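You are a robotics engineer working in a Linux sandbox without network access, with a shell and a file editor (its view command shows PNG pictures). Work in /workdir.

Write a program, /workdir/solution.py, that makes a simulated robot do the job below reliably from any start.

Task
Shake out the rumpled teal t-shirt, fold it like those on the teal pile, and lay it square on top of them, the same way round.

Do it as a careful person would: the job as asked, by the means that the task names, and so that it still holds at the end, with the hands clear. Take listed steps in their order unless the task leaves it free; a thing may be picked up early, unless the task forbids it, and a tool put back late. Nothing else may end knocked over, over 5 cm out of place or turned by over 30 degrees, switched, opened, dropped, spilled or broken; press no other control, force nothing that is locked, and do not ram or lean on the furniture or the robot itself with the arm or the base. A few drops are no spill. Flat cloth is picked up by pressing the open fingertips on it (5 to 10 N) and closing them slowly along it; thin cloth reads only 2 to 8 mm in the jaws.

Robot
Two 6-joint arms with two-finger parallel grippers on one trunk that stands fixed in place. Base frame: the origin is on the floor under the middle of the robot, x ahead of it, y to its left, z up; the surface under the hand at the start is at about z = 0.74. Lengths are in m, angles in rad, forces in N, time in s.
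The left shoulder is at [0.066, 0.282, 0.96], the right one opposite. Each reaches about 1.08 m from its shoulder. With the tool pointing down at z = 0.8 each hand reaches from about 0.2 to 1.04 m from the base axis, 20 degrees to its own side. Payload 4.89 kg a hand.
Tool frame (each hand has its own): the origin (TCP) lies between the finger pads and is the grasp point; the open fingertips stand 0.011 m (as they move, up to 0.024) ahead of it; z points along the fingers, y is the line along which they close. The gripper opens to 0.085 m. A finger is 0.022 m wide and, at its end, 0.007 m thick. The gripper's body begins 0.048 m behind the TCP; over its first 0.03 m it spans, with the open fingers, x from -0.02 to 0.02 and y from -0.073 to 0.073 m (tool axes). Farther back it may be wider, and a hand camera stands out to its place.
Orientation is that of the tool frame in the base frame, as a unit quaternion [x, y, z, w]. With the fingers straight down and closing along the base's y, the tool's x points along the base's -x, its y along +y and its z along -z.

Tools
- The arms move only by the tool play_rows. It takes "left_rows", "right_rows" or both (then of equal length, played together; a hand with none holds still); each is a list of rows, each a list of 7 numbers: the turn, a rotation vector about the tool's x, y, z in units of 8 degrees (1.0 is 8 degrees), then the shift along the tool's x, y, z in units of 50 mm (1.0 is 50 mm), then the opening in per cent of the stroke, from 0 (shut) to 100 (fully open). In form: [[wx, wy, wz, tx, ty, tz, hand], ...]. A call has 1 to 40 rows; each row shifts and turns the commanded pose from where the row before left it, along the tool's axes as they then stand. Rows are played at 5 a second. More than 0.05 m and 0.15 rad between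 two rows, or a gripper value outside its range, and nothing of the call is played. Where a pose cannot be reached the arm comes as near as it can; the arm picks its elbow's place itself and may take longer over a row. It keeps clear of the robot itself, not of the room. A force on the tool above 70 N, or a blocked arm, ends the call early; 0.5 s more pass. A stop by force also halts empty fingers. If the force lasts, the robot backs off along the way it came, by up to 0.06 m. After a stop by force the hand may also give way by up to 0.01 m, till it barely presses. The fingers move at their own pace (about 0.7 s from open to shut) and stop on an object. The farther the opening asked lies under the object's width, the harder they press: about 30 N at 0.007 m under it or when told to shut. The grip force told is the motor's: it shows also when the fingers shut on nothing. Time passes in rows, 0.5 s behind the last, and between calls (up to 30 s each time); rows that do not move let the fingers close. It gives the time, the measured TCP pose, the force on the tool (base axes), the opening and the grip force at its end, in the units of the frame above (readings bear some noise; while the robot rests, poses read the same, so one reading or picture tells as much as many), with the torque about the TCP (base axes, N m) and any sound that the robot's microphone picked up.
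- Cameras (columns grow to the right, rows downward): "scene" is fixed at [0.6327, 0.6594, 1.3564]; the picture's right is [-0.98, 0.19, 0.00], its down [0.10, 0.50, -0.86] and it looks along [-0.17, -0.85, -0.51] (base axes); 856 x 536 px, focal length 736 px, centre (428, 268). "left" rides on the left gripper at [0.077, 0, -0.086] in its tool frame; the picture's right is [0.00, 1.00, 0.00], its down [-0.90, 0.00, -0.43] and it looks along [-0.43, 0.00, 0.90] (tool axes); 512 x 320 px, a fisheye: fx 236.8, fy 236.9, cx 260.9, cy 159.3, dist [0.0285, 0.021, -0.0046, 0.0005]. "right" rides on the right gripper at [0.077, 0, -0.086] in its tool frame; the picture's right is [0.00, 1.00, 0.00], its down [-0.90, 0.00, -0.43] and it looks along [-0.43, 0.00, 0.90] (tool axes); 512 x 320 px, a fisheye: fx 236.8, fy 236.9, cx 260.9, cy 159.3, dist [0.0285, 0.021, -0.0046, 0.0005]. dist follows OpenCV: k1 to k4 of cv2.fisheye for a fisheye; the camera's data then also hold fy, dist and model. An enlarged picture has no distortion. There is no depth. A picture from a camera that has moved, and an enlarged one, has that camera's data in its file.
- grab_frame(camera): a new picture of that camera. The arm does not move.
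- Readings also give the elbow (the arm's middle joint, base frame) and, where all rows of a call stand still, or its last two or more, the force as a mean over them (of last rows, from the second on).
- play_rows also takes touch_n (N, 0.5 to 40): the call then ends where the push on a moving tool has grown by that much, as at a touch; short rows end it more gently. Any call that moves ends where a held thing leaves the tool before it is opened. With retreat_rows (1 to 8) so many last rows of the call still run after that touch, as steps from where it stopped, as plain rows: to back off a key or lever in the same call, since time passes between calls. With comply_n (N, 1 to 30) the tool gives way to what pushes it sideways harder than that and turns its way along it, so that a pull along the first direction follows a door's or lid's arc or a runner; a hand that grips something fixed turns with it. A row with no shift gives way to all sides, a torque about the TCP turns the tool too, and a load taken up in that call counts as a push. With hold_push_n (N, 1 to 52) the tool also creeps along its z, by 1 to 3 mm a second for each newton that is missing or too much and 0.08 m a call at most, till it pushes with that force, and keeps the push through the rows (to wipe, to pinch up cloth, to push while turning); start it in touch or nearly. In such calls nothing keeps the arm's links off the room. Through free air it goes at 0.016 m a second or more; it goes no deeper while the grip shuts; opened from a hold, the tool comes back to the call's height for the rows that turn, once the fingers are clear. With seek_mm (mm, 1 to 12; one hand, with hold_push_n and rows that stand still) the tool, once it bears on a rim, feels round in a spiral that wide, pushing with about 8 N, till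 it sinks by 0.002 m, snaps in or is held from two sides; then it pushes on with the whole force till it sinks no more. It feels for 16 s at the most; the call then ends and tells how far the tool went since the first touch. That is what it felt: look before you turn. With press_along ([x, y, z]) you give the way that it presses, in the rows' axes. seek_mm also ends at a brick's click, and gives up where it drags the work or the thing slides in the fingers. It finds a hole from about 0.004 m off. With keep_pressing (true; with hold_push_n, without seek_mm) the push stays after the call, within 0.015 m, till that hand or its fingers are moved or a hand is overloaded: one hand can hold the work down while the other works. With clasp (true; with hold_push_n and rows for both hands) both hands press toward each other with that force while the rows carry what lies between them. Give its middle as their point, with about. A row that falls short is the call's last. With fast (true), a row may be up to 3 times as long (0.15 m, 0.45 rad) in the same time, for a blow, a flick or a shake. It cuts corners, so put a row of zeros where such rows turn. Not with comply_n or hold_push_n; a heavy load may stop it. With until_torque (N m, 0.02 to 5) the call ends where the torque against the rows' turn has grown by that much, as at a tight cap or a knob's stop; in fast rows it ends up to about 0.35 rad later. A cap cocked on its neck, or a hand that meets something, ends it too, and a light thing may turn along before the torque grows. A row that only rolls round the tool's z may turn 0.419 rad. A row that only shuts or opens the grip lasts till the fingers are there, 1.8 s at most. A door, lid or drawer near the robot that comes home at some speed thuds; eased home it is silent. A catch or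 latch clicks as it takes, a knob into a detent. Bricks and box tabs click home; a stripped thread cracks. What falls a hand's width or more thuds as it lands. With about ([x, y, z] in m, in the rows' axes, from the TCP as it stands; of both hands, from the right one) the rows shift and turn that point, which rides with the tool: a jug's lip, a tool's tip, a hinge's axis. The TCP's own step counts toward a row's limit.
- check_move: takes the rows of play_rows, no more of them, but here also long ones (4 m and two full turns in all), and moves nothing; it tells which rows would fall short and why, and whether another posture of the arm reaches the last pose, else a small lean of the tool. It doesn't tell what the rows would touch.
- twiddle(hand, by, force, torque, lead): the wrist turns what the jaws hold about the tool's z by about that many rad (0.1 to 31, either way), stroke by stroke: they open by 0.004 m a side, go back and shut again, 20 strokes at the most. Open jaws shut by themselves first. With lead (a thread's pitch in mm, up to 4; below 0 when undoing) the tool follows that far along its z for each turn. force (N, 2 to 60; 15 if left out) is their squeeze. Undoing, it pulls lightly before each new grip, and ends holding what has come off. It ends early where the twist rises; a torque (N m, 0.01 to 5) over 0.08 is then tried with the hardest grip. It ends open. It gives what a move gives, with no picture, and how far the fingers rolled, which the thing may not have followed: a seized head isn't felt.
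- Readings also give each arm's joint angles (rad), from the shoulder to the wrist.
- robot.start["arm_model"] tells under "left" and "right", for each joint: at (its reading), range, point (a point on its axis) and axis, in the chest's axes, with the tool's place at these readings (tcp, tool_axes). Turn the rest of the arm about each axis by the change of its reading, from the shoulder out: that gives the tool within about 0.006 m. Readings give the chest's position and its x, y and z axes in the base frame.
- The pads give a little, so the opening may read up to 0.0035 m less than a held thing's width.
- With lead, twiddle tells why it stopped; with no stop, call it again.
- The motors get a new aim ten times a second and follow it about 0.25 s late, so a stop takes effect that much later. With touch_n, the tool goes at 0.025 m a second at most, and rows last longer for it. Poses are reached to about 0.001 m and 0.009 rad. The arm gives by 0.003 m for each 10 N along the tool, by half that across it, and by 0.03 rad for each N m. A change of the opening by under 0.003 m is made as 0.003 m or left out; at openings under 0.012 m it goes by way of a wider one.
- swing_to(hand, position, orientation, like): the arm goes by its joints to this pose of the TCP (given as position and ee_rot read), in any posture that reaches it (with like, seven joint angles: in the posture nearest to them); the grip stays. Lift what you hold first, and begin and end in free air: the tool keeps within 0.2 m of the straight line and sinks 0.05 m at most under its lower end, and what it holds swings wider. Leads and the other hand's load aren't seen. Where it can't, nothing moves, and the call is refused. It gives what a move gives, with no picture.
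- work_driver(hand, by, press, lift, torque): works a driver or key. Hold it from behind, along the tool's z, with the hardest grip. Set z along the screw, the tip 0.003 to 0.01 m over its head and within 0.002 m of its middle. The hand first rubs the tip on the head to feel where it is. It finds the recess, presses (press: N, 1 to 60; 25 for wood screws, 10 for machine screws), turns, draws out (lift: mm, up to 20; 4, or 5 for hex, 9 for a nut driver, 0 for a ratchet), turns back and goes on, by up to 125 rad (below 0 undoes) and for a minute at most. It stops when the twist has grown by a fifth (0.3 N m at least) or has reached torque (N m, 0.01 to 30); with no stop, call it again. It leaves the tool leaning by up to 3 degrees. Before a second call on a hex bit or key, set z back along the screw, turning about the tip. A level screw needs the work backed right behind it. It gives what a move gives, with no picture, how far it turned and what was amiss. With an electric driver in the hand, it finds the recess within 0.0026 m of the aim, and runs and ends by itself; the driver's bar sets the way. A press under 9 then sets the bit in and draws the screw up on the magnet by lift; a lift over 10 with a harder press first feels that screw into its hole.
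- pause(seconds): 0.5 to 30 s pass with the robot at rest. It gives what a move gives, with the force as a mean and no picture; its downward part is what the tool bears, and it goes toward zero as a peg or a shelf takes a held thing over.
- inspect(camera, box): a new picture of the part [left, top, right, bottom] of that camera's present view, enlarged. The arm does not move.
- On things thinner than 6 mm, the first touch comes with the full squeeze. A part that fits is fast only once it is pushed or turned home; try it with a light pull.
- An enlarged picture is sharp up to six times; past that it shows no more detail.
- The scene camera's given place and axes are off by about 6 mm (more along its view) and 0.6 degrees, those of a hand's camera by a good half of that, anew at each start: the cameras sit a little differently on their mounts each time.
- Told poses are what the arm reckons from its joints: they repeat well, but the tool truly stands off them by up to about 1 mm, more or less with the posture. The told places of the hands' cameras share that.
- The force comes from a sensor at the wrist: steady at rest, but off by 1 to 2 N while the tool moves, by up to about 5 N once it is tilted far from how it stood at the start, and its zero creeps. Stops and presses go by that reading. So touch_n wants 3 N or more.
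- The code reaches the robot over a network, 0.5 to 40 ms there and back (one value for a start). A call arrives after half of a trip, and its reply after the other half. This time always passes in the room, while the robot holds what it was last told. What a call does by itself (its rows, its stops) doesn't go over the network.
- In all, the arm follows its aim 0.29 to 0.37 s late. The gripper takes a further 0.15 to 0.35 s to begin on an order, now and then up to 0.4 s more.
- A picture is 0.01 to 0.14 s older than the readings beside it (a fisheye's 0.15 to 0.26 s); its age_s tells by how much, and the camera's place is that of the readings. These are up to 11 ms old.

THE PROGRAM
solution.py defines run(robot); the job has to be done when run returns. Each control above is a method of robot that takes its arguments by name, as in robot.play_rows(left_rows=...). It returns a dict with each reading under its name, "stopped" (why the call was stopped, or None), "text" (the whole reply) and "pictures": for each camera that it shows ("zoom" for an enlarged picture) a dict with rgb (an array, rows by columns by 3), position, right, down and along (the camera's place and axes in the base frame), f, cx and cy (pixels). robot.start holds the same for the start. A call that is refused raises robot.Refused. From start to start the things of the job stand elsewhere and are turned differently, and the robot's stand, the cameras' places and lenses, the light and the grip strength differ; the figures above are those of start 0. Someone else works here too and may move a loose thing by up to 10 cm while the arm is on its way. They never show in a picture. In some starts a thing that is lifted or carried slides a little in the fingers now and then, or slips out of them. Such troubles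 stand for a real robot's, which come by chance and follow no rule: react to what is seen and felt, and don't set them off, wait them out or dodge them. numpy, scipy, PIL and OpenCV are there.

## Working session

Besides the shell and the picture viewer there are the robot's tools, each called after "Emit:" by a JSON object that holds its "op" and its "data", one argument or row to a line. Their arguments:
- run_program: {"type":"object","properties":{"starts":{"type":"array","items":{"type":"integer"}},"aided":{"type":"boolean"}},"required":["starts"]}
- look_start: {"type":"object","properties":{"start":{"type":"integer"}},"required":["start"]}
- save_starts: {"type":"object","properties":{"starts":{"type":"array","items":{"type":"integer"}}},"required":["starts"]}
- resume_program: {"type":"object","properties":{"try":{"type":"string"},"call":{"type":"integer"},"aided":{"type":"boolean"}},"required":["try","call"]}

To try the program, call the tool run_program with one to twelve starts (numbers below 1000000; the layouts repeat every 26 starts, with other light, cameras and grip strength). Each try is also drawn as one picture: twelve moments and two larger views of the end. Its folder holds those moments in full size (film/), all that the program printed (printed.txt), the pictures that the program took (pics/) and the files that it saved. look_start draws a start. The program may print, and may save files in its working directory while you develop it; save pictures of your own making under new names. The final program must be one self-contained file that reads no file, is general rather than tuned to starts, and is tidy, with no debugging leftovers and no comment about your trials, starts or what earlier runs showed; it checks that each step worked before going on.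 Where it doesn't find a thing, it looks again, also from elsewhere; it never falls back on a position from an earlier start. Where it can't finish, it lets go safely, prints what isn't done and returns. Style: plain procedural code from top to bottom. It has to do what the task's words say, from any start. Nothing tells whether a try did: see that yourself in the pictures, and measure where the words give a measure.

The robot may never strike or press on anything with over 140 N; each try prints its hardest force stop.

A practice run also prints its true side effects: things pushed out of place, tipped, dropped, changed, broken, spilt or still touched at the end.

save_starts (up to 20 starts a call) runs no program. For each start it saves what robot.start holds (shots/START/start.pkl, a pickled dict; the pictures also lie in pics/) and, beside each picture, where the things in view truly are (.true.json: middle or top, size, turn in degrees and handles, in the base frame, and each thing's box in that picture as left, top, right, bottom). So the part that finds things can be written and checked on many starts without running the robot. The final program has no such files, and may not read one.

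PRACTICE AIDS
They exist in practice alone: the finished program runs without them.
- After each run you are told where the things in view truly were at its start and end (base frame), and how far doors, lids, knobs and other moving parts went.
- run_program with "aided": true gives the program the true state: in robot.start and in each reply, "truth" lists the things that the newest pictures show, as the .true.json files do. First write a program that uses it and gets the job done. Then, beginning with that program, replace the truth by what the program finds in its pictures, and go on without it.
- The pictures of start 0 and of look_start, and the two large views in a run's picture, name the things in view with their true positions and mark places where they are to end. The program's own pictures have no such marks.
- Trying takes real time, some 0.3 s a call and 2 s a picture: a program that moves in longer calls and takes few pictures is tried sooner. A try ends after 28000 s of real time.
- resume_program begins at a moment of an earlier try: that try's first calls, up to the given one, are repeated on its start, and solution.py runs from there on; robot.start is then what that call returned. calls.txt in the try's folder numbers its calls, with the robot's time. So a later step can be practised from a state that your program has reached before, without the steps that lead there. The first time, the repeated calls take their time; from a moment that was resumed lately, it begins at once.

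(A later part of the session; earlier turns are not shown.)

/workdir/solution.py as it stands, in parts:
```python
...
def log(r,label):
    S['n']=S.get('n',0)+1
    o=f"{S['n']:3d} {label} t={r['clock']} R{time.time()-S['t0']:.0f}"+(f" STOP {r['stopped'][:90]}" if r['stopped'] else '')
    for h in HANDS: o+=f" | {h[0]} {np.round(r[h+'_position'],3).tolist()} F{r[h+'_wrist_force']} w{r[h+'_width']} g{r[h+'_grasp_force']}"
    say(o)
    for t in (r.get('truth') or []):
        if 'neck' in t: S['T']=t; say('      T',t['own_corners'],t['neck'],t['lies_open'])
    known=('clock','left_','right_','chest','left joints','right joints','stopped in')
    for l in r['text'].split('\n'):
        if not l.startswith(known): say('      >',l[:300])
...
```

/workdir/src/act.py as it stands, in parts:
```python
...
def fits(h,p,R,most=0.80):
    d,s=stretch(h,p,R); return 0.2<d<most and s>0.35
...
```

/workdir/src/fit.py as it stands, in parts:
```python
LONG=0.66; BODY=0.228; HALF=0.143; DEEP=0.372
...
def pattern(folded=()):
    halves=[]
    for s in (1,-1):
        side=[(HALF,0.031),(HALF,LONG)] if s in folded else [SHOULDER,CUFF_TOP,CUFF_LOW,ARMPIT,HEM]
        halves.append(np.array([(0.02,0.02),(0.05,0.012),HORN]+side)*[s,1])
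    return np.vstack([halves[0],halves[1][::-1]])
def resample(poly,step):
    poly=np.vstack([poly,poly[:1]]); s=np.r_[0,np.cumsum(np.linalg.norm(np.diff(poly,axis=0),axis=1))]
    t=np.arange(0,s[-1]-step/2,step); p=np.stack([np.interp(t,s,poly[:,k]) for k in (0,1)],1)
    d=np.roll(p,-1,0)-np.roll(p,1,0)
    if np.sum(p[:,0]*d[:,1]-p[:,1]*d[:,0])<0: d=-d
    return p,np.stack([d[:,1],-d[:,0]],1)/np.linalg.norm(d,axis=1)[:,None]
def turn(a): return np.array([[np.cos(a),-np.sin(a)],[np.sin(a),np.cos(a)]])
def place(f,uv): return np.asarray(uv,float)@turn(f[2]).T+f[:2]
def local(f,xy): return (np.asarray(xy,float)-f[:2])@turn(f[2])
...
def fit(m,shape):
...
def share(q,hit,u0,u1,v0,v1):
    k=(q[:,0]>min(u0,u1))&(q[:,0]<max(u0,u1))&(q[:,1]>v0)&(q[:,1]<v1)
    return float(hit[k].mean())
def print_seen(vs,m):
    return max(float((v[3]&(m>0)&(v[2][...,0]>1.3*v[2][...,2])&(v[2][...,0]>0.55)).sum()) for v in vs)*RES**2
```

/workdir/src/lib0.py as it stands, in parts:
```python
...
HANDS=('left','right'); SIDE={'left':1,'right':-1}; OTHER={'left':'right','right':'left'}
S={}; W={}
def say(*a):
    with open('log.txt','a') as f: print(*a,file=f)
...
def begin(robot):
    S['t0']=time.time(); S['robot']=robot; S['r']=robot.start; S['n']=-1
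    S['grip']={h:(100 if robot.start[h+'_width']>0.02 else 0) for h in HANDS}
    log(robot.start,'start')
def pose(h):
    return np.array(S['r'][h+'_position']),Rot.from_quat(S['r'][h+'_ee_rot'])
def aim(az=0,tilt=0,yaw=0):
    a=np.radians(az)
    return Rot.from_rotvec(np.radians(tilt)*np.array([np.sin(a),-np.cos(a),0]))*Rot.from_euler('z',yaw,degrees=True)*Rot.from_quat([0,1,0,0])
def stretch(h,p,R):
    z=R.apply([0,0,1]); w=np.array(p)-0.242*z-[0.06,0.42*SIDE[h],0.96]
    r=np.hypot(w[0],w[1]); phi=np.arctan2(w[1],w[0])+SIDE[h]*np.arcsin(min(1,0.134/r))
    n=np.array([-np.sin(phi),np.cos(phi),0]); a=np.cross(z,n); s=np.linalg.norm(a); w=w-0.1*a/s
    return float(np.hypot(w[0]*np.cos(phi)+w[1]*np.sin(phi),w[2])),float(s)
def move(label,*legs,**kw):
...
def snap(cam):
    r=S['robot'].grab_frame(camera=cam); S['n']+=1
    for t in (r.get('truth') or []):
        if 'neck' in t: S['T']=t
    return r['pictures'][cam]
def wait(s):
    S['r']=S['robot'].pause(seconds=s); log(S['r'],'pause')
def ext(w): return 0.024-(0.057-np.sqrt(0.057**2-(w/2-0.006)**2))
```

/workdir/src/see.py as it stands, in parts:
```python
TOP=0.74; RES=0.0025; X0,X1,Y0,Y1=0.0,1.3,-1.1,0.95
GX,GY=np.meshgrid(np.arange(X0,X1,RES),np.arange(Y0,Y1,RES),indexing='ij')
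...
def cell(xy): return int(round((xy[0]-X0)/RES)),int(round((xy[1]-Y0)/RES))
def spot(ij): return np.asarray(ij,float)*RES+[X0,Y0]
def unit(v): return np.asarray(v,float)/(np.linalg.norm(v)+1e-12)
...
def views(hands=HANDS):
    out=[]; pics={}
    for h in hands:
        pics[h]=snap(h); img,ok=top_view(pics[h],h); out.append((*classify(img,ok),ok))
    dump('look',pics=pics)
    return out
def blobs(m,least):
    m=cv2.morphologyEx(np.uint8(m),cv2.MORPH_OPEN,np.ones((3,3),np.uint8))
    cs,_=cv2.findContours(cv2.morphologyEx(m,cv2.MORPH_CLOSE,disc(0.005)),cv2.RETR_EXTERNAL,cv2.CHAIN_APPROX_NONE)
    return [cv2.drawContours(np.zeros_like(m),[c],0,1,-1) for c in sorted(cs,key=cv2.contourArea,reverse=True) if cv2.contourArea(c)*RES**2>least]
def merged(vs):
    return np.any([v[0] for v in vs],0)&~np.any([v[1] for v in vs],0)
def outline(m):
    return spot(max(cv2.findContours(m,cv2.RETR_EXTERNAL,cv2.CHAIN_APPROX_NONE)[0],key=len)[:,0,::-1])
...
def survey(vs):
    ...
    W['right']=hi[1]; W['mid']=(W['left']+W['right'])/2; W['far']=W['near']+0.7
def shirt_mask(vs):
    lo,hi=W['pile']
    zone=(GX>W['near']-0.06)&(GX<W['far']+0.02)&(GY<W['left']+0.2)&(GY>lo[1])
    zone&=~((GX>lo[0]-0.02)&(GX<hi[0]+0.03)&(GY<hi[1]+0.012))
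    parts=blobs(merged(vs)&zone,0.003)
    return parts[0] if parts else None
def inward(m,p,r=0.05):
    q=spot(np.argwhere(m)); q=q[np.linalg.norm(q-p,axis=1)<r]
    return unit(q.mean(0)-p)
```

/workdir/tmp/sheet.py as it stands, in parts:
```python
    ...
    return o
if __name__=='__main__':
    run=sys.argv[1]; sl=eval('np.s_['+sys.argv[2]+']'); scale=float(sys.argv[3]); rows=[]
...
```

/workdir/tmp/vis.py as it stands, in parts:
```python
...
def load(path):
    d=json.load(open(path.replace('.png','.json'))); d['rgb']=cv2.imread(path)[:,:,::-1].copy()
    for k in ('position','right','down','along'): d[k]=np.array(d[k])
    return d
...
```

```bash
cd /workdir && python3 tmp/sheet.py 007 -2: 0.8 && cat runs/007_start6/log.txt | cut -c1-260 | tail -60
```

```text
  0 start t=0.0 R0 | l [0.596, 0.434, 1.023] F[0.0, 0.0, 0.0] w0.0852 g0.1 | r [0.592, -0.198, 1.108] F[0.0, 0.0, 0.0] w0.0852 g0.0
      T [[0.651, 0.045, 0.795], [0.732, 0.086, 0.741], [0.676, 0.047, 0.741], [0.623, 0.179, 0.741]] [0.647, 0.095, 0.744] 0.13
  1 survey[3] t=1.3 R2 | l [0.499, 0.25, 1.299] F[0.6, -0.9, -0.2] w0.0852 g0.1 | r [0.5, -0.25, 1.299] F[-0.5, 1.2, -0.6] w0.0852 g0.0
      T [[0.651, 0.045, 0.795], [0.732, 0.086, 0.741], [0.676, 0.047, 0.741], [0.623, 0.179, 0.741]] [0.647, 0.095, 0.744] 0.13
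{'pile': (array([ 0.5025, -0.6325]), array([ 0.86  , -0.3125])), 'near': np.float64(0.435), 'left': np.float64(0.55), 'right': np.float64(-0.3125000000000001), 'mid': np.float64(0.11874999999999997), 'far': np.float64(1.135)}
pinch {'left': (array([0.578, 0.15 ]), array([ 140.,    0., -180.]))}
  4 above[4] t=3.3 R8 | l [0.571, 0.148, 0.829] F[0.5, 0.0, 0.6] w0.0592 g0.0 | r [0.5, -0.251, 1.3] F[0.4, 0.1, -1.0] w0.0852 g0.1
      T [[0.651, 0.045, 0.795], [0.732, 0.086, 0.741], [0.676, 0.047, 0.741], [0.623, 0.179, 0.741]] [0.647, 0.095, 0.744] 0.13
  5 pinch[10] t=11.1 R124 | l [0.58, 0.149, 0.77] F[1.8, -1.0, 12.2] w0.0064 g22.2 | r [0.5, -0.25, 1.3] F[0.1, 0.5, -1.2] w0.0852 g0.1
      T [[0.649, 0.052, 0.793], [0.732, 0.086, 0.741], [0.676, 0.047, 0.741], [0.617, 0.195, 0.753]] [0.646, 0.096, 0.743] 0.13
  6 hang[12] t=14.4 R178 | l [0.611, -0.082, 1.574] F[0.2, -1.1, -0.6] w0.0052 g38.0 | r [0.45, -0.432, 1.15] F[0.2, -0.3, -0.7] w0.0852 g0.0
      T [[0.616, -0.055, 1.063], [0.563, -0.06, 0.874], [0.573, -0.152, 0.981], [0.652, -0.094, 1.619]] [0.613, -0.167, 1.29] 0.08
  7 trail[13] t=17.9 R219 | l [0.608, 0.499, 1.029] F[-0.2, -1.2, 0.0] w0.0052 g37.6 | r [0.602, -0.18, 1.319] F[-0.3, 0.3, -0.8] w0.0852 g0.0
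      T [[0.564, 0.161, 0.744], [0.65, -0.001, 0.742], [0.755, 0.233, 0.757], [0.657, 0.533, 1.048]] [0.667, 0.395, 0.751] 0.25
tip [ 0.6475 -0.005 ] run 0.5052464151283016 size 0.6930964151283016
pinch {'right': (array([0.65 , 0.007]), array([-170.,    0.,  180.]))}
  9 above[4] t=19.6 R237 | l [0.608, 0.499, 1.029] F[0.2, 0.0, -0.3] w0.0052 g38.0 | r [0.648, 0.006, 0.83] F[0.6, -0.3, -0.2] w0.0592 g0.1
      T [[0.564, 0.161, 0.744], [0.65, -0.001, 0.742], [0.755, 0.233, 0.757], [0.657, 0.532, 1.048]] [0.667, 0.395, 0.75] 0.25
 10 pinch[10] t=23.1 R279 | l [0.608, 0.498, 1.029] F[-0.3, -0.4, -0.6] w0.0052 g37.9 | r [0.651, 0.008, 0.767] F[0.4, 1.3, 6.4] w0.004 g37.6
      T [[0.563, 0.151, 0.744], [0.653, 0.007, 0.745], [0.755, 0.233, 0.757], [0.658, 0.532, 1.048]] [0.665, 0.394, 0.752] 0.24
 11 raise[5] t=25.7 R318 | l [0.555, 0.44, 1.269] F[0.1, -1.2, -0.6] w0.0052 g38.0 | r [0.555, -0.2, 1.269] F[-0.3, 1.1, -0.3] w0.004 g37.6
      T [[0.503, 0.069, 0.93], [0.568, -0.197, 1.25], [0.608, 0.043, 0.804], [0.611, 0.463, 1.287]] [0.595, 0.383, 0.963] 0.19
 12 shake[10] t=29.4 R362 | l [0.454, 0.44, 1.272] F[-0.4, -1.0, -0.8] w0.0052 g37.5 | r [0.455, -0.203, 1.269] F[-1.1, 0.9, -0.2] w0.004 g38.0
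      T [[0.403, 0.072, 0.93], [0.468, -0.199, 1.252], [0.464, 0.043, 0.801], [0.512, 0.463, 1.289]] [0.471, 0.385, 0.965] 0.16
 14 lay[12] t=32.6 R400 | l [0.982, 0.438, 0.777] F[-0.5, -1.8, 1.6] w0.0056 g37.8 | r [0.979, -0.2, 0.775] F[-0.7, 0.5, 0.1] w0.0036 g37.4
      T [[0.659, 0.062, 0.749], [0.988, -0.199, 0.755], [0.566, 0.036, 0.742], [1.042, 0.46, 0.773]] [0.719, 0.382, 0.742] 0.58
 15 open[6] t=35.5 R416 | l [0.983, 0.438, 0.857] F[0.3, 0.2, 0.1] w0.0852 g0.1 | r [0.979, -0.199, 0.856] F[-0.3, 0.0, -0.2] w0.0848 g0.1
      T [[0.659, 0.063, 0.749], [0.996, -0.21, 0.742], [0.567, 0.036, 0.742], [1.055, 0.45, 0.746]] [0.718, 0.382, 0.742] 0.58
 16 look[5] t=37.5 R419 | l [0.6, 0.337, 1.32] F[0.3, -0.7, 0.5] w0.0852 g0.0 | r [0.599, -0.1, 1.319] F[0.5, -0.3, -0.7] w0.0848 g0.1
      T [[0.659, 0.063, 0.749], [0.996, -0.21, 0.742], [0.567, 0.036, 0.742], [1.055, 0.45, 0.746]] [0.718, 0.382, 0.742] 0.58
pinch {'right': (array([ 0.994, -0.202]), array([ 148.,   13., -172.])), 'left': (array([0.577, 0.031]), array([-105.,    0.,  180.]))}
 19 above[5] t=39.5 R424 | l [0.575, 0.032, 0.828] F[0.3, -0.3, 1.0] w0.0601 g0.1 | r [0.989, -0.204, 0.828] F[0.0, 0.4, -0.8] w0.0601 g0.1
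      T [[0.659, 0.063, 0.749], [0.996, -0.21, 0.742], [0.567, 0.036, 0.742], [1.055, 0.45, 0.746]] [0.718, 0.382, 0.742] 0.58
 20 pinch[10] t=43.0 R455 | l [0.577, 0.03, 0.766] F[1.9, -0.2, 3.6] w0.0036 g12.0 | r [0.989, -0.204, 0.768] F[-0.1, 1.3, 4.4] w0.0044 g8.4
      T [[0.658, 0.035, 0.749], [1.0, -0.205, 0.744], [0.575, 0.039, 0.744], [1.049, 0.446, 0.748]] [0.708, 0.369, 0.742] 0.59
 21 raise[7] t=46.2 R492 | l [0.56, 0.351, 1.449] F[-0.5, -1.1, -0.7] w0.0036 g11.7 | r [0.557, -0.11, 1.448] F[-0.8, 0.7, -0.2] w0.0044 g7.3
      T [[0.656, -0.004, 1.04], [0.571, -0.109, 1.422], [0.564, 0.348, 1.426], [0.61, 0.185, 0.761]] [0.496, 0.366, 1.07] 0.12
 22 shake[10] t=50.2 R533 | l [0.453, 0.352, 1.45] F[0.3, -1.2, -0.5] w0.0036 g12.9 | r [0.456, -0.114, 1.45] F[-0.9, 0.7, -0.2] w0.0044 g7.3
      T [[0.522, -0.008, 1.038], [0.469, -0.11, 1.422], [0.458, 0.35, 1.428], [0.522, 0.185, 0.763]] [0.397, 0.354, 1.07] 0.11
 24 lay[14] t=53.9 R565 | l [0.979, 0.351, 0.775] F[0.3, -0.4, -0.1] w0.0036 g12.4 | r [0.978, -0.115, 0.773] F[-0.8, 0.1, 1.2] w0.0044 g7.7
      T [[0.697, -0.008, 0.742], [0.988, -0.114, 0.745], [0.976, 0.35, 0.752], [0.432, 0.177, 0.661]] [0.656, 0.421, 0.742] 0.7
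 25 open[6] t=55.8 R578 | l [0.979, 0.352, 0.855] F[0.3, -0.6, 0.0] w0.0848 g0.1 | r [0.978, -0.115, 0.853] F[0.1, 0.1, 0.2] w0.0848 g0.1
      T [[0.696, -0.008, 0.742], [1.043, -0.066, 0.749], [0.987, 0.349, 0.754], [0.432, 0.177, 0.661]] [0.656, 0.421, 0.742] 0.71
 26 look[5] t=57.5 R580 | l [0.601, 0.338, 1.32] F[0.5, 0.1, -0.3] w0.0848 g0.0 | r [0.598, -0.098, 1.321] F[-0.9, 0.3, -0.8] w0.0848 g0.1
      T [[0.696, -0.008, 0.742], [1.043, -0.066, 0.749], [0.987, 0.349, 0.754], [0.432, 0.177, 0.661]] [0.656, 0.421, 0.742] 0.71
```

View /workdir/tmp/m1.png

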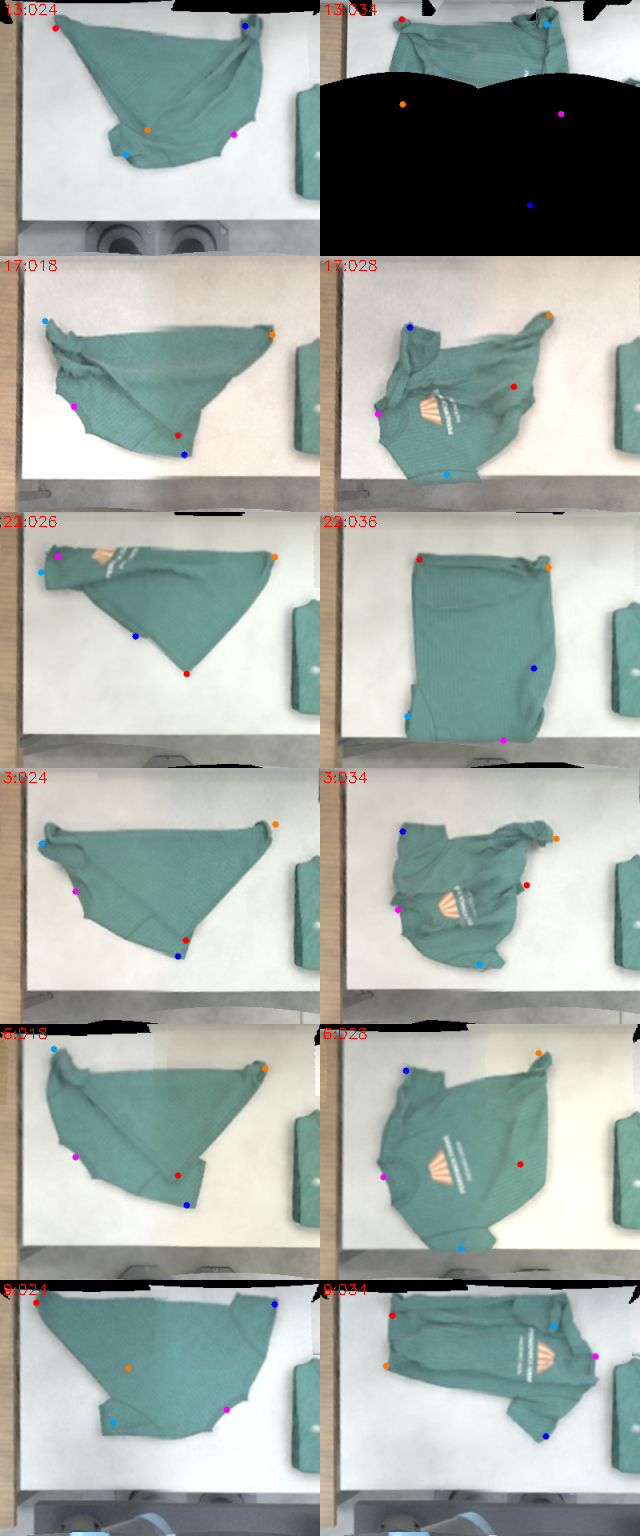

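View /workdir/start0/pics/000_scene.png

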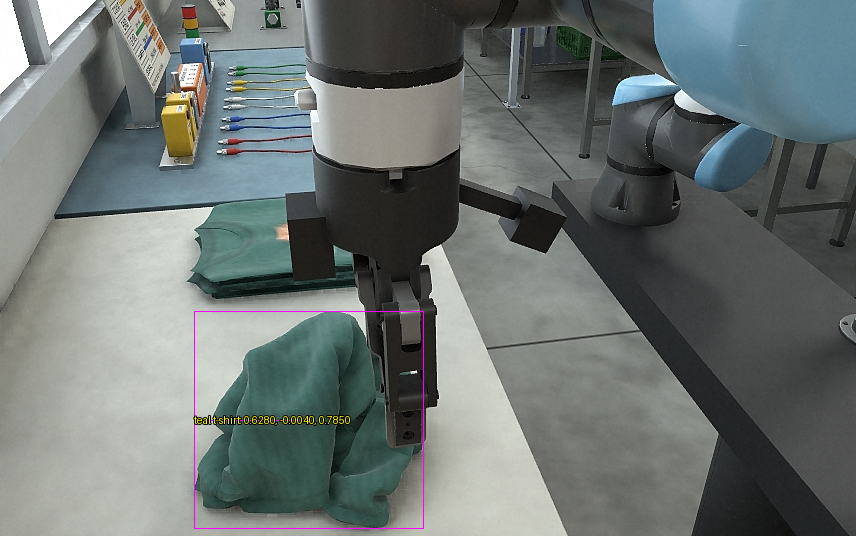

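```bash
cd /workdir && ls shots/3 shots/3/pics && cat shots/3/pics/*scene.true.json | head -60
```

```text
shots/3:
pics
start.pkl

shots/3/pics:
000_left.json
000_left.png
000_left.true.json
000_right.json
000_right.png
000_right.true.json
000_scene.json
000_scene.png
000_scene.true.json
{"time_s": 0.0, "things": [{"name": "teal t-shirt", "centre": [0.716, 0.117, 0.785], "corners": [[0.628, 0.065, 0.826], [0.796, 0.042, 0.741], [0.853, 0.201, 0.742], [0.637, 0.241, 0.741]], "top_z": 0.873, "own_corners": [[0.717, 0.105, 0.795], [0.797, 0.148, 0.741], [0.741, 0.108, 0.741], [0.686, 0.239, 0.741]], "lies_open": 0.13, "neck": [0.711, 0.156, 0.744], "box": [158, 327, 405, 536]}]}
```

```bash
cd /workdir && cat > tmp/t3.py <<'E'
import json,glob
exec(open('src/lib0.py').read()); exec(open('src/see.py').read()); exec(open('src/act.py').read())
for s in range(26):
    th={}
    for f in glob.glob(f'shots/{s}/pics/*.true.json'):
        for t in json.load(open(f))['things']: th[t['name']]=t
    print(s,{k:(v['centre']) for k,v in th.items()})
E
python3 tmp/t3.py; grep -h "'pile'" runs/00[67]*/log.txt runs/00[67]*/printed.txt | cut -c1-250
```

```text
0 {'teal t-shirt': [0.628, -0.004, 0.785]}
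1 {'teal t-shirt': [0.764, 0.066, 0.785]}
2 {'teal t-shirt': [0.697, -0.087, 0.785], 'folded teal t-shirt': [0.708, -0.579, 0.749]}
3 {'teal t-shirt': [0.716, 0.117, 0.785]}
4 {'teal t-shirt': [0.72, 0.011, 0.785], 'folded teal t-shirt': [0.708, -0.529, 0.749]}
5 {'teal t-shirt': [0.689, -0.073, 0.785], 'folded teal t-shirt': [0.741, -0.584, 0.769]}
6 {'teal t-shirt': [0.651, 0.057, 0.785], 'folded teal t-shirt': [0.708, -0.429, 0.749]}
7 {'teal t-shirt': [0.735, -0.105, 0.785], 'folded teal t-shirt': [0.691, -0.584, 0.769]}
8 {'teal t-shirt': [0.698, -0.022, 0.785], 'folded teal t-shirt': [0.708, -0.529, 0.749]}
9 {'teal t-shirt': [0.38, 0.178, 0.785]}
10 {'teal t-shirt': [0.654, 0.071, 0.785], 'folded teal t-shirt': [0.758, -0.479, 0.749]}
11 {'teal t-shirt': [0.754, 0.069, 0.785], 'folded teal t-shirt': [0.758, -0.479, 0.749]}
12 {'teal t-shirt': [0.725, 0.018, 0.785]}
13 {'teal t-shirt': [0.525, -0.085, 0.785], 'folded teal t-shirt': [0.558, -0.579, 0.749]}
14 {'teal t-shirt': [0.568, -0.006, 0.785], 'folded teal t-shirt': [0.558, -0.479, 0.749]}
15 {'teal t-shirt': [0.568, -0.01, 0.785]}
16 {'teal t-shirt': [0.689, -0.017, 0.785]}
17 {'teal t-shirt': [0.723, -0.039, 0.785]}
18 {'teal t-shirt': [0.628, -0.107, 0.785], 'folded teal t-shirt': [0.658, -0.579, 0.749]}
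19 {'teal t-shirt': [0.637, 0.002, 0.785], 'folded teal t-shirt': [0.591, -0.484, 0.769]}
20 {'teal t-shirt': [0.708, -0.057, 0.785]}
21 {'teal t-shirt': [0.649, -0.071, 0.785], 'folded teal t-shirt': [0.658, -0.529, 0.749]}
22 {'teal t-shirt': [0.704, -0.235, 0.785], 'folded teal t-shirt': [0.708, -0.729, 0.749]}
23 {'teal t-shirt': [0.66, -0.065, 0.785]}
24 {'teal t-shirt': [0.575, -0.05, 0.785], 'folded teal t-shirt': [0.608, -0.529, 0.749]}
25 {'teal t-shirt': [0.679, 0.141, 0.785], 'folded teal t-shirt': [0.708, -0.429, 0.749]}
{'pile': (array([ 0.35, -0.74]), array([ 0.705, -0.445])), 'near': np.float64(0.28750000000000003), 'left': np.float64(0.4099999999999999), 'right': np.float64(-0.44500000000000006), 'mid': np.float64(-0.01750000000000007), 'far': np.float64(0.9875)}
{'pile': (array([ 0.615, -0.705]), array([ 0.95 , -0.395])), 'near': np.float64(0.5325), 'left': np.float64(0.4524999999999999), 'right': np.float64(-0.39500000000000013), 'mid': np.float64(0.028749999999999887), 'far': np.float64(1.2325)}
{'pile': (array([ 0.515, -0.885]), array([ 0.8725, -0.605 ])), 'near': np.float64(0.445), 'left': np.float64(0.2549999999999999), 'right': np.float64(-0.6050000000000001), 'mid': np.float64(-0.1750000000000001), 'far': np.float64(1.145)}
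{'pile': (array([ 0.565 , -0.5475]), array([ 0.915, -0.235])), 'near': np.float64(0.49), 'left': np.float64(0.615), 'right': np.float64(-0.2350000000000001), 'mid': np.float64(0.18999999999999995), 'far': np.float64(1.19)}
{'pile': (array([ 0.5025, -0.6325]), array([ 0.86  , -0.3125])), 'near': np.float64(0.435), 'left': np.float64(0.55), 'right': np.float64(-0.3125000000000001), 'mid': np.float64(0.11874999999999997), 'far': np.float64(1.135)}
{'pile': (array([ 0.2475, -0.5375]), array([ 0.605 , -0.2525])), 'near': np.float64(0.1575), 'left': np.float64(0.5974999999999999), 'right': np.float64(-0.25250000000000006), 'mid': np.float64(0.17249999999999993), 'far': np.float64(0.85749999999999
```

```bash
cd /workdir && cat > tmp/t3.py <<'E'
exec(open('src/lib0.py').read()); exec(open('src/see.py').read()); exec(open('src/act.py').read())
for z in (0.78,0.9,1.0,1.1,1.25,1.33):
  o=[]
  for off in (0,0.1,0.2,0.3,0.35):
    best=max((x,t) for x in np.arange(0.5,1.3,0.01) for t in range(0,(36 if z<0.8 else 101),5) if fits('left',(x,0.42-off,z),aim(0,t,0)))
    o.append((off,round(best[0],2),best[1]))
  print(z,o)
for off in (0,0.1,0.2,0.3):
    print(off,[(t,round(min(x for x in np.arange(0.1,1.3,0.01) if all(fits('left',(xx,0.42-off,0.77),aim(0,t,0)) for xx in np.arange(x,0.6,0.01))),2)) for t in (-30,-15,0,15,30)])
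E
python3 tmp/t3.py
```

```text
0.78 [(0, np.float64(1.09), 35), (0.1, np.float64(1.08), 35), (0.2, np.float64(1.06), 35), (0.3, np.float64(1.03), 35), (0.35, np.float64(1.01), 35)]
0.9 [(0, np.float64(1.13), 65), (0.1, np.float64(1.12), 70), (0.2, np.float64(1.1), 75), (0.3, np.float64(1.07), 70), (0.35, np.float64(1.05), 70)]
1.0 [(0, np.float64(1.13), 75), (0.1, np.float64(1.12), 80), (0.2, np.float64(1.1), 80), (0.3, np.float64(1.07), 80), (0.35, np.float64(1.05), 75)]
1.1 [(0, np.float64(1.12), 80), (0.1, np.float64(1.11), 85), (0.2, np.float64(1.09), 85), (0.3, np.float64(1.06), 85), (0.35, np.float64(1.04), 85)]
1.25 [(0, np.float64(1.09), 90), (0.1, np.float64(1.08), 90), (0.2, np.float64(1.06), 90), (0.3, np.float64(1.03), 90), (0.35, np.float64(1.01), 85)]
1.33 [(0, np.float64(1.06), 95), (0.1, np.float64(1.06), 90), (0.2, np.float64(1.04), 90), (0.3, np.float64(1.0), 95), (0.35, np.float64(0.98), 90)]
0 [(-30, np.float64(0.25)), (-15, np.float64(0.32)), (0, np.float64(0.39)), (15, np.float64(0.45)), (30, np.float64(0.5))]
0.1 [(-30, np.float64(0.23)), (-15, np.float64(0.3)), (0, np.float64(0.37)), (15, np.float64(0.44)), (30, np.float64(0.48))]
0.2 [(-30, np.float64(0.18)), (-15, np.float64(0.25)), (0, np.float64(0.32)), (15, np.float64(0.38)), (30, np.float64(0.43))]
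0.3 [(-30, np.float64(0.1)), (-15, np.float64(0.11)), (0, np.float64(0.18)), (15, np.float64(0.25)), (30, np.float64(0.3))]
```

```bash
cd /workdir && cp src/act.py src/act_old.py && python3 - <<'E'
s=open('src/see.py').read()
a=s.index('def shirt_mask'); b=s.index('def inward')
s=s[:a]+'''def orange(v): return v[3]&(v[2][...,0]>1.3*v[2][...,2])&(v[2][...,0]>0.55)
def averaged(vs):
    yes,no=(cv2.GaussianBlur(np.sum([v[k] for v in vs],0,dtype=np.float32),(0,0),1.6) for k in (0,1))
    return yes>no+0.05
def shirt_mask(vs):
    lo,hi=W['pile']
    zone=(GX>W['near']-0.06)&(GX<W['far']+0.02)&(GY<W['left']+0.2)&(GY>lo[1])
    zone&=~((GX>lo[0]-0.02)&(GX<hi[0]+0.03)&(GY<hi[1]+0.012))
    printed=np.any([orange(v) for v in vs],0)&(GY<W['left']-0.02)&(GX>W['near']+0.02)
    parts=blobs((averaged(vs)|printed)&zone,0.003)
    return parts[0] if parts else None
def edge_point(m,p,d,reach=0.06):
    for t in np.arange(-reach,reach,RES/2):
        if m[cell(p+t*d)]: return p+t*d
'''+s[b:]
open('src/see.py','w').write(s)
E
cat > src/act.py <<'E'
def at(xy,z): return np.array([xy[0],xy[1],z])
def bearing(h,xy): return np.degrees(np.arctan2(xy[1]-0.42*SIDE[h],xy[0]-0.06))
def fits(h,p,R,most=0.80):
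    d,s=stretch(h,p,R)
    body=p+R.apply([[0,0,-0.06],[0,0,-0.3],[0.04,0,-0.086]])
    return 0.2<d<most and s>0.35 and body[:,0].max()<W.get('far',9)-0.135
def pinch_pose(h,xy,d,give=60,lean=0):
    b=bearing(h,xy); y0=(np.degrees(np.arctan2(d[1],d[0]))-b)%180-90+b
    tries=sorted((1.5*abs(e)+0.8*abs(t-lean)+0.1*abs(y0+e+f-b),y0+e+f,t) for e in range(-give,give+1,10) for t in range(-40,41,5) for f in (-180,0,180) if abs(y0+e+f-b)<115 and t<=35)
    for _,yaw,t in tries:
        R=aim(yaw,t,yaw)
        if fits(h,at(xy,TOP+0.02),R) and fits(h,at(xy,TOP+0.09),R,0.812): return R
def air_pose(h,p,yaw=0,least=0):
    b=bearing(h,p)
    for t in list(range(least,101,5))+list(range(-5,-41,-5)):
        R=aim(b,t,yaw)
        if fits(h,p,R,0.79): return R
def pitch_for(points,like,yaw=0):
    low=min(p[2] for p in points.values())-TOP
    for t in sorted(range(-35,int(min(101,36+600*max(0,low-0.04))),5),key=lambda t:abs(t-like)):
        if all(fits(h,p,aim(0,t,yaw)) for h,p in points.items()): return t
def held(h): return S['r'][h+'_width']>0.0012 and S['grip'][h]==0
def tip_at(xy,z,R,wide=0):
    a=R.apply([0,0,1]); return at(xy,z+0.007*np.hypot(a[0],a[1]))-a*ext(0.085*wide/100)
def pinch(spots,bite=0.035,margin=0.015,lean=0,floor=TOP):
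    R={h:pinch_pose(h,p+bite/2*d,d,lean=lean) for h,(p,d) in spots.items()}
    if any(r is None for r in R.values()): say('no pose'); return None
    way={h:R[h].apply([0,1,0])[:2]*np.sign(R[h].apply([0,1,0])[:2]@spots[h][1]) for h in R}
    first={h:p+d*(bite-margin)/2 for h,(p,d) in spots.items()}
    wide=(bite+margin)/0.085*100; slide=0.4*(bite+margin)
    say('pinch',{h:(np.round(spots[h][0],3),np.round(R[h].as_euler('ZYX',degrees=True))) for h in R})
    def leg(order,lift,now,**kw):
        return dict({h:(tip_at(first[h]+way[h]*slide*(1-now),floor+lift,R[h],wide*now),R[h],wide*order) for h in R},**kw)
    move('above',leg(1,0.07,1),fast=True)
    move('pinch',leg(1,0.012,1,n=2),leg(1,0.0005,1,n=2),leg(0.75,0.0002,1),leg(0.5,0.0005,0.9),leg(0.25,0.0005,0.7),leg(0,0.0005,0.45),leg(0,0.001,0.15),leg(0,0.001,0))
    if all(held(h) for h in R): return {h:first[h]+way[h]*slide for h in R}
def look_pose(h,y=None,x=None):
    p=np.array([x or min(W['near']+0.2,0.6),W['mid']+0.22*SIDE[h] if y is None else y,1.32])
    for t in range(-10,40,2):
        R=aim(0,t); c=p+R.apply([0.077,0,-0.086])
        if fits(h,p,R) and c[0]+(c[2]-TOP)*np.tan(np.radians(t-11))>W['near']-0.09: break
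    return p,R,100
def look():
    move('look',{h:look_pose(h) for h in HANDS},fast=True)
    vs=views()
    return shirt_mask(vs),vs
def let_go(outward,wipe=0.05,wide=50):
    def leg(out,up,g,**kw): return dict({h:(pose(h)[0]+at(d*out,up),None,g) for h,d in outward.items()},**kw)
    move('open',leg(0,0,wide/2),leg(0.004,0,wide),leg(0.014,0,wide),leg(0.024,0,wide),leg(wipe+0.02,0,wide,n=2),leg(wipe+0.02,0.08,100,n=2))
def hang_and_trail(h,drop=False):
    o=OTHER[h]; s=SIDE[h]; x=max(W['near']+0.17,0.5); y=W['mid']-0.2*s
    while air_pose(h,np.array((x,y,1.58)),least=60) is None: y+=0.02*s
    top=np.array([x,y,1.58]); R=air_pose(h,top,yaw=bearing(h,(x,y)),least=60); p=pose(h)[0]
    away=np.array([0.45,W['mid']-0.55*s,1.15])
    if drop:
        move('lift',{h:(at(p,1.12),None,0)},{o:(None,None,100),h:(at(p,1.2),None,0),'n':3},fast=True)
    move('hang',{h:(at(pose(h)[0],max(1.0,pose(h)[0][2])),None,0),o:(away,aim(),100)},{h:(top,R,0)},
         *[{h:(top+[0,0,d],None,0)} for d in (-0.12,-0.12,0,0,0)],fast=True)
    end=np.array([x,y+0.58*s,1.03]); b=bearing(h,end)
    move('trail',{h:(end,aim(b-20*s,40,b),0),o:(away,aim(),100),'step':0.085},{o:look_pose(o,y-0.1*s)},fast=True)
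    while True:
        m=shirt_mask(views([o])); c=outline(m); end=pose(h)[0]
        tip=c[np.argmin(c[:,1]*s)]; run=np.linalg.norm(tip-end[:2])
        if run>0.36 or end[2]<0.9: break
        move('lower',{h:(end+[0,0.13*s,-0.14],None,0)})
    size=run+0.65*(end[2]-TOP); say('tip',tip,'run',run,'size',size)
    return tip,inward(m,tip),size
def abreast(span,x,z,y=None): return {h:np.array([x,(W['mid'] if y is None else y)+SIDE[h]*span/2,z]) for h in HANDS}
def both(points,like,**kw):
    t=pitch_for(points,like)
    return dict({h:(p,aim(0,t),0) for h,p in points.items()},**kw)
def farthest(span,z): return next(x for x in np.arange(W['far']-0.08,0.3,-0.01) if pitch_for(abreast(span,x,z),0) is not None)
def nearest(span,least): return next(x for x in np.arange(least,1,0.01) if all(fits(h,p,aim(0,-20)) for h,p in abreast(span,x,TOP+0.035).items()))
def shake(span,x,z):
    t=pitch_for(abreast(span,x,z),40)
    return [both(abreast(span,x-dx,z),t) for dx in (0.12,0.12,0,0,0.12,0.12,0,0)]
def lay_away(span,drop):
    x0=max(W['near']+0.02,0.36); z=TOP+drop+0.05
    x1=min(x0+drop+0.06,W['far']-0.14,0.98)
    move('raise',{h:(at(pose(h)[0],max(pose(h)[0][2],0.95)),None,0) for h in HANDS},both(abreast(span,x0+0.2,z),40),*shake(span,x0+0.2,z),both(abreast(span,x0,z),30,n=4),fast=True)
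    move('lay',both(abreast(span,x1-0.05,TOP+0.08),20,step=0.07),both(abreast(span,x1,TOP+0.033),20,n=2),fast=True)
    let_go({h:np.array([0,SIDE[h]]) for h in HANDS})
def lay_toward(span,drop,least,shaken):
    z=TOP+drop+0.04; x0=farthest(span,z); x1=nearest(span,max(least,x0-drop-0.12))
    move('raise',{h:(pose(h)[0]+[0,0,0.08],None,0) for h in HANDS},both(abreast(span,x0,z),50,step=0.09),*(shake(span,x0,z) if shaken else []),fast=True)
    snap('scene'); wait(0.5)
    say('toward',x0,x1,drop)
    low=max(0.07,drop-(x0-x1))
    mid=both(abreast(span,(x0+x1)/2+0.02,TOP+(drop+low)/2+0.01),40,step=0.06)
    move('lay',mid,both(abreast(span,x1+0.03,TOP+low),25,step=0.06),both(abreast(span,x1,TOP+0.033),25,n=2),fast=True)
    snap('scene')
    let_go({h:np.array([0,SIDE[h]]) for h in HANDS})
def pinch_pair(a,b,**kw):
    l,r=(a,b) if a[1]>b[1] else (b,a); d=unit(l-r)
    got=pinch({'left':(l,-d),'right':(r,d)},**kw)
    return got and float(np.linalg.norm(got['left']-got['right']))
E
cat > src/e4.py <<'E'
def study(m,vs,folded=()):
    f,q,hit=fit(m,pattern(folded))
    far=1 if turn(f[2])[0,0]>0 else -1
    o=dict(f=f,far=far,neck=share(q,hit,-.16,.16,-1,.1),all=float(hit.mean()),print=print_seen(vs,m))
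    for s in (1,-1): o[s]=dict(shoulder=share(q,hit,s*.08,s*.22,-1,.08),seam=share(q,hit,s*.14,s*.25,.3,.65),hem=share(q,hit,s*.02,s*.22,.65,1))
    say('study',o); return o
def ends_of(m,f,u0,v0,u1,v1):
    a,b=place(f,[(u0,v0),(u1,v1)]); d=unit(b-a)
    return edge_point(m,a,d),edge_point(m,b,-d,0.08)
def run(robot):
    begin(robot)
    move('survey',{h:([0.5,0.25*SIDE[h],1.3],aim(0,-10),100) for h in HANDS},fast=True)
    vs=views(); survey(vs); W['near']=max(W['near'],W['pile'][0][0]-0.07); W['far']=W['near']+0.7; say(W)
    m=shirt_mask(vs); c=outline(blobs(merged(vs)&(m>0),0.003)[0]); mid=spot(np.argwhere(m).mean(0))
    k=np.argmax(np.linalg.norm(c-mid,axis=1)-0.3*(c[:,0]-mid[0])); h='left' if c[k,1]>W['mid']-0.05 else 'right'
    if not pinch({h:(c[k],inward(m,c[k]))},bite=0.05,margin=0.01): return
    for i in range(4):
        tip,d,size=hang_and_trail(h,i>0); h=OTHER[h]
        if not pinch({h:(tip,d)}): say('missed'); return
        if size>0.66: break
    lay_away(min(size-0.05,0.74),0.48)
    m,vs=look(); o=study(m,vs); f=o['f']
    s=max((1,-1),key=lambda s:o[s]['seam'])
    if o['neck']<0.4: say('no neck'); return
    c=outline(m); corner=place(f,(s*BODY,LONG)); near=c[np.linalg.norm(c-corner,axis=1)<0.1]
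    b=near[np.argmax(near@unit(corner-place(f,(0,0.35))))]
    b=b+0.015*inward(m,b); a=place(f,(s*0.19,0.052)); d=unit(b-a)
    span=pinch_pair(edge_point(m,a,d),edge_point(m,b,-d))
    if not span: return
    lay_toward(span,0.56,W['near']-0.1,True)
    for i in range(3):
        m,vs=look(); o=study(m,vs); f=o['f']; s=o['far']
        if o['neck']<0.4: say('no neck'); return
        if o['print']>0.0015 and o[s]['hem']>0.3: break
        span=pinch_pair(*ends_of(m,f,s*0.19,0.052,s*0.205,LONG))
        if not span: return
        lay_toward(span,0.56,W['near']-0.1,True)
    span=pinch_pair(*ends_of(m,f,s*0.153,0.035,s*0.153,LONG))
    if not span: return
    lay_toward(span,0.52,W['near']+0.02,False)
    m,vs=look(); o=study(m,vs,(-1,)); o2=study(m,vs,(1,))
    if o2['all']>o['all']: o=o2
    f=o['f']; s=o['far']
    a,b=ends_of(m,f,s*0.33,0.14,s*0.205,LONG)
    if a is None or b is None: say('no sleeve'); return
    l,r=(a,b) if a[1]>b[1] else (b,a); d=np.array([0,1.0])
    got=pinch({'left':(l,-d),'right':(r,d)})
    if not got: return
    def over(k,like,**kw):
        o={}
        for h,p in got.items():
            u,v=local(f,p); arm=abs(u)-HALF
            o[h]=at(place(f,(s*(HALF+arm-k*(2*arm-0.015)),v)),TOP+0.036+(1-abs(2*k-1))*arm*0.8)
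        return both(o,like,**kw)
    move('fold',over(0.25,10,n=3),over(0.5,20,n=3),over(0.75,30,n=3),over(1,35,n=3))
    snap('scene')
    let_go({h:np.array([0,SIDE[h]]) for h in HANDS})
    m,vs=look(); o=study(m,vs,(1,-1)); f=o['f']
    if np.linalg.norm(place(f,(0,0))-place(o2['f'],(0,0)))>0.3: say('flipped')
    down=turn(f[2])[:,1]; e=edge_point(m,place(f,(0,LONG)),-down); h='left' if W['mid']>0.05 else 'right'
    got=pinch({h:(e,-down)})
    if not got: return
    p=got[h]; line=place(f,(0,DEEP)); arm=(p-line)@down
    def hem(k,z):
        q=at(p-down*k*(2*arm-0.01),TOP+z); return {h:(q,air_pose(h,q,yaw=np.degrees(np.arctan2(down[1],down[0]))%180-90),0),'step':0.035}
    move('hem',hem(0.45,0.2),hem(0.6,0.2),hem(1,0.045))
    snap('scene')
    let_go({h:-down},wipe=0.01)
    m,vs=look()
    e=edge_point(m,place(f,(0,DEEP)),-down)
    got=pinch({'right':(e,-down)},bite=0.04)
    if not got: return
    lo,hi=W['pile']; y=(lo[1]+hi[1])/2; yaw=90*np.sign(-down[1]); h='right'
    def carry(x,z,like,**kw):
        p=np.array([x,y,z]); return dict({h:(p,aim(0,pitch_for({h:p},like,yaw),yaw),0)},**kw)
    p=at(got[h]-down*0.2,1.2)
    move('hang',{h:(p,air_pose(h,p),0),'step':0.04,'left':([0.45,W['mid']+0.3,1.2],aim(),100)})
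    snap('scene')
    x0=W['near']+0.48; x1=W['near']+0.064+0.03
    move('carry',carry(x0,1.2,50,step=0.04))
    snap('scene')
    move('lay',carry((x0+x1)/2,0.99,45,step=0.035),carry(x1+0.03,0.84,40,step=0.035),carry(x1,0.81,40,n=2))
    snap('scene')
    R=pose(h)[1]; p=pose(h)[0]
    move('open',{h:(None,None,40),'n':4},{h:(p-R.apply([0,0,0.08]),None,40),'n':3})
    move('look',{h:look_pose(h,y)},fast=True)
    views(['right']); snap('scene')
E
cat src/lib0.py src/see.py src/fit.py src/act.py src/e4.py > solution.py && python3 -c "import solution"
```

```text
(no output)
```

```bash
cd /workdir && cat > tmp/mock.py <<'E'
import sys,os,pickle
src=open('/workdir/solution.py').read(); os.makedirs('/tmp/mock',exist_ok=True); os.chdir('/tmp/mock')
exec(src)
class Mock:
    class Refused(Exception): pass
    def __init__(s):
        s.p={h:np.array([0.55,0.3*SIDE[h],1.08]) for h in HANDS}; s.R={h:aim() for h in HANDS}; s.g={h:100 for h in HANDS}; s.t=0; s.start=s.reply(); s.bad=[]
    def reply(s):
        r=dict(clock=round(s.t,1),stopped=None,text='clock',pictures={'scene':0,'left':0,'right':0})
        for h in HANDS: r.update({h+'_position':s.p[h].tolist(),h+'_ee_rot':s.R[h].as_quat().tolist(),h+'_width':max(0.004,s.g[h]*0.00085),h+'_grasp_force':0,h+'_wrist_force':[0,0,0]})
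        return r
    def play_rows(s,fast=False,**kw):
        n=0
        for h in HANDS:
            for row in kw.get(h+'_rows',[]):
                row=np.array(row); k=3 if fast else 1
                assert np.linalg.norm(row[3:6])*0.05<=0.05*k+1e-9 and np.linalg.norm(row[:3])*np.radians(8)<=0.15*k+1e-9 and 0<=row[6]<=100,row
                s.p[h]=s.p[h]+s.R[h].apply(row[3:6]*0.05); s.R[h]=s.R[h]*Rot.from_rotvec(row[:3]*np.radians(8)); s.g[h]=row[6]
                d,q=stretch(h,s.p[h],s.R[h])
                body=s.p[h]+s.R[h].apply([[0,0,-0.06],[0,0,-0.3],[0.04,0,-0.086]])
                if d>0.817 or d<0.17 or q<0.2 or body[:,0].max()>W.get('far',9)-0.12: s.bad.append((S['n']+1,h[0],np.round(s.p[h],2).tolist(),round(d,3),round(q,2)))
            n=max(n,len(kw.get(h+'_rows',[])))
        s.t+=0.2*n+0.5; return s.reply()
    def grab_frame(s,camera): return s.reply()
    def pause(s,seconds): s.t+=seconds; return s.reply()
def scene(E,mid,poly,printed):
    teal=np.zeros(GX.shape,np.uint8); cv2.fillPoly(teal,[np.int32([cell(p)[::-1] for p in poly])],1)
    y=mid-0.565; teal[(GX>E+0.064)&(GX<E+0.43)&(np.abs(GY-y)<0.145)]=1
    rgb=np.ones(GX.shape+(3,),np.float32); rgb[GX<E]=0.4; rgb[GY>mid+0.42]=(0.7,0.5,0.3); rgb[teal>0]=(0.2,0.4,0.35)
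    spots=[(E+0.25,y)]+([np.mean(poly,0)] if printed else [])
    for c in spots:
        k=np.hypot(GX-c[0],GY-c[1])<0.035; rgb[k]=(0.9,0.6,0.4); teal[k]=0
    return [(teal>0,teal==0,rgb,np.ones(GX.shape,bool))]*2
def trial(E,mid,side,script):
    S.clear(); W.clear(); it=iter(script(E,mid,side))
    globals()['views']=lambda *a,**k:scene(E,mid,*next(it))
    globals()['dump']=lambda *a,**k:None
    if os.path.exists('log.txt'): os.remove('log.txt')
    m=Mock(); run(m); print(E,mid,side,'t',round(m.t),'calls',S['n'],'left',len(list(it)),m.bad[:6])
def script(E,mid,side):
    c=np.array([E+0.25,mid]); a=side*np.pi/2
    def lying(x,folded=(),ang=None):
        ang=(0 if side>0 else np.pi) if ang is None else ang
        f=np.r_[0,0,ang]; f[:2]=np.array([x,mid])-place(f,(0,0.33)); return f
    yield c+[[-.1,-.1],[.1,-.1],[.12,.1],[-.13,.12]],False
    x=max(E+0.17,0.5); yield np.array([[x,mid-0.15],[x+0.1,mid+0.1],[x,mid+0.3],[x-0.1,mid+0.1]]),False
    x1=min(max(E+0.02,0.36)+0.54,E+0.56,0.98)
    P=pattern(); A=np.array([0.228,0.66])*[-side,1]; C=np.array([0.365,0.161])*[side,1]
    d=(A-C)*side; f=np.r_[0,0,np.pi/2-np.arctan2(d[1],d[0])]; f[:2]=np.array([x1,mid])-place(f,(A+C)/2)
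    q=place(f,resample(P,0.01)[0]); yield q[q[:,0]<x1+0.01],False
    f=lying(max(E-0.1,0.3)+0.21); yield place(f,P),False
    yield place(f,P),True
    f=lying(max(E+0.02,0.3)+0.143); yield place(f,pattern((-side,))),False
    yield place(f,pattern((1,-1))),False
    yield place(f,np.minimum(pattern((1,-1)),[1,DEEP])),False
    yield c+[[-.1,-.1],[.1,-.1],[.12,.1],[-.13,.12]],False
if __name__=='__main__':
    for E,mid in [(0.44,0.12),(0.44,-0.17),(0.54,0.03),(0.49,0.19),(0.29,-0.02),(0.19,0.17)]:
        for side in (1,-1): trial(E,mid,side,script)
E
python3 tmp/mock.py; tail -30 /tmp/mock/log.txt | cut -c1-200
```

```text
  0 start t=0 R0 | l [0.55, 0.3, 1.08] F[0, 0, 0] w0.08499999999999999 g0 | r [0.55, -0.3, 1.08] F[0, 0, 0] w0.08499999999999999 g0
  1 survey[2] t=0.9 R0 | l [0.5, 0.25, 1.3] F[0, 0, 0] w0.08499999999999999 g0 | r [0.5, -0.25, 1.3] F[0, 0, 0] w0.08499999999999999 g0
{'pile': (array([ 0.505 , -0.5875]), array([ 0.8675, -0.3   ])), 'near': np.float64(0.4375), 'left': np.float64(0.54), 'right': np.float64(-0.30000000000000004), 'mid': np.float64(0.12), 'far': np.flo
pinch {'left': (array([0.562, 0.24 ]), array([-136.,    0., -180.]))}
  2 above[4] t=2.2 R0 | l [0.576, 0.226, 0.829] F[0, 0, 0] w0.06 g0 | r [0.5, -0.25, 1.3] F[0, 0, 0] w0.08499999999999999 g0
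  3 pinch[10] t=4.7 R0 | l [0.593, 0.209, 0.765] F[0, 0, 0] w0.004 g0 | r [0.5, -0.25, 1.3] F[0, 0, 0] w0.08499999999999999 g0
  4 hang[12] t=7.6 R0 | l [0.608, -0.08, 1.58] F[0, 0, 0] w0.004 g0 | r [0.45, -0.43, 1.15] F[0, 0, 0] w0.08499999999999999 g0
  5 trail[13] t=10.7 R0 | l [0.608, 0.5, 1.03] F[0, 0, 0] w0.004 g0 | r [0.6, -0.18, 1.32] F[0, 0, 0] w0.08499999999999999 g0
tip [ 0.6075 -0.0225] run 0.5225 size 0.7109999999999995
pinch {'right': (array([ 0.608, -0.022]), array([ 176.,    0., -180.]))}
  6 above[4] t=12.0 R0 | l [0.608, 0.5, 1.03] F[0, 0, 0] w0.004 g0 | r [0.608, -0.013, 0.831] F[0, 0, 0] w0.05 g0
  7 pinch[10] t=14.5 R0 | l [0.608, 0.5, 1.03] F[0, 0, 0] w0.004 g0 | r [0.61, 0.007, 0.765] F[0, 0, 0] w0.004 g0
  8 raise[17] t=18.4 R0 | l [0.457, 0.45, 1.27] F[0, 0, 0] w0.004 g0 | r [0.458, -0.21, 1.27] F[0, 0, 0] w0.004 g0
  9 lay[12] t=21.3 R0 | l [0.98, 0.45, 0.773] F[0, 0, 0] w0.004 g0 | r [0.98, -0.21, 0.773] F[0, 0, 0] w0.004 g0
 10 open[8] t=23.4 R0 | l [0.98, 0.52, 0.853] F[0, 0, 0] w0.08499999999999999 g0 | r [0.98, -0.28, 0.853] F[0, 0, 0] w0.08499999999999999 g0
 11 look[5] t=24.9 R0 | l [0.6, 0.34, 1.32] F[0, 0, 0] w0.08499999999999999 g0 | r [0.6, -0.1, 1.32] F[0, 0, 0] w0.08499999999999999 g0
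study {'f': array([ 0.61990702, -0.09146249,  5.40975088]), 'far': 1, 'neck': 0.984963043307381, 'all': 0.615130572644952, 'print': 0.0, 1: {'shoulder': 0.9846226809782836, 'seam': 0.00547018577989519
pinch {'left': (array([0.986, 0.499]), array([133.,   5., 180.])), 'right': (array([0.537, 0.087]), array([ -47.,    0., -180.]))}
 12 above[6] t=26.6 R0 | l [0.977, 0.493, 0.831] F[0, 0, 0] w0.05 g0 | r [0.544, 0.093, 0.831] F[0, 0, 0] w0.05 g0
 13 pinch[10] t=29.1 R0 | l [0.962, 0.48, 0.765] F[0, 0, 0] w0.004 g0 | r [0.559, 0.107, 0.765] F[0, 0, 0] w0.004 g0
 14 raise[17] t=33.0 R0 | l [1.007, 0.395, 1.34] F[0, 0, 0] w0.004 g0 | r [1.007, -0.155, 1.34] F[0, 0, 0] w0.004 g0
 16 pause t=33.5 R0 | l [1.007, 0.395, 1.34] F[0, 0, 0] w0.004 g0 | r [1.007, -0.155, 1.34] F[0, 0, 0] w0.004 g0
toward 1.0074999999999998 0.3375 0.56
 17 lay[16] t=37.2 R0 | l [0.337, 0.395, 0.773] F[0, 0, 0] w0.004 g0 | r [0.337, -0.155, 0.773] F[0, 0, 0] w0.004 g0
 19 open[8] t=39.3 R0 | l [0.337, 0.465, 0.853] F[0, 0, 0] w0.08499999999999999 g0 | r [0.337, -0.225, 0.853] F[0, 0, 0] w0.08499999999999999 g0
 20 look[4] t=40.6 R0 | l [0.6, 0.34, 1.32] F[0, 0, 0] w0.08499999999999999 g0 | r [0.6, -0.1, 1.32] F[0, 0, 0] w0.08499999999999999 g0Traceback (most recent call last):
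  File "/workdir/tmp/mock.py", line 59, in <module>
    for side in (1,-1): trial(E,mid,side,script)
                        ~~~~~^^^^^^^^^^^^^^^^^^^
  File "/workdir/tmp/mock.py", line 39, in trial
    m=Mock(); run(m); print(E,mid,side,'t',round(m.t),'calls',S['n'],'left',len(list(it)),m.bad[:6])
              ~~~^^^
  File "<string>", line 322, in run
  File "<string>", line 292, in study
  File "<string>", line 171, in fit
  File "<string>", line 167, in rim
  File "<string>", line 117, in outline
ValueError: max() iterable argument is empty
```

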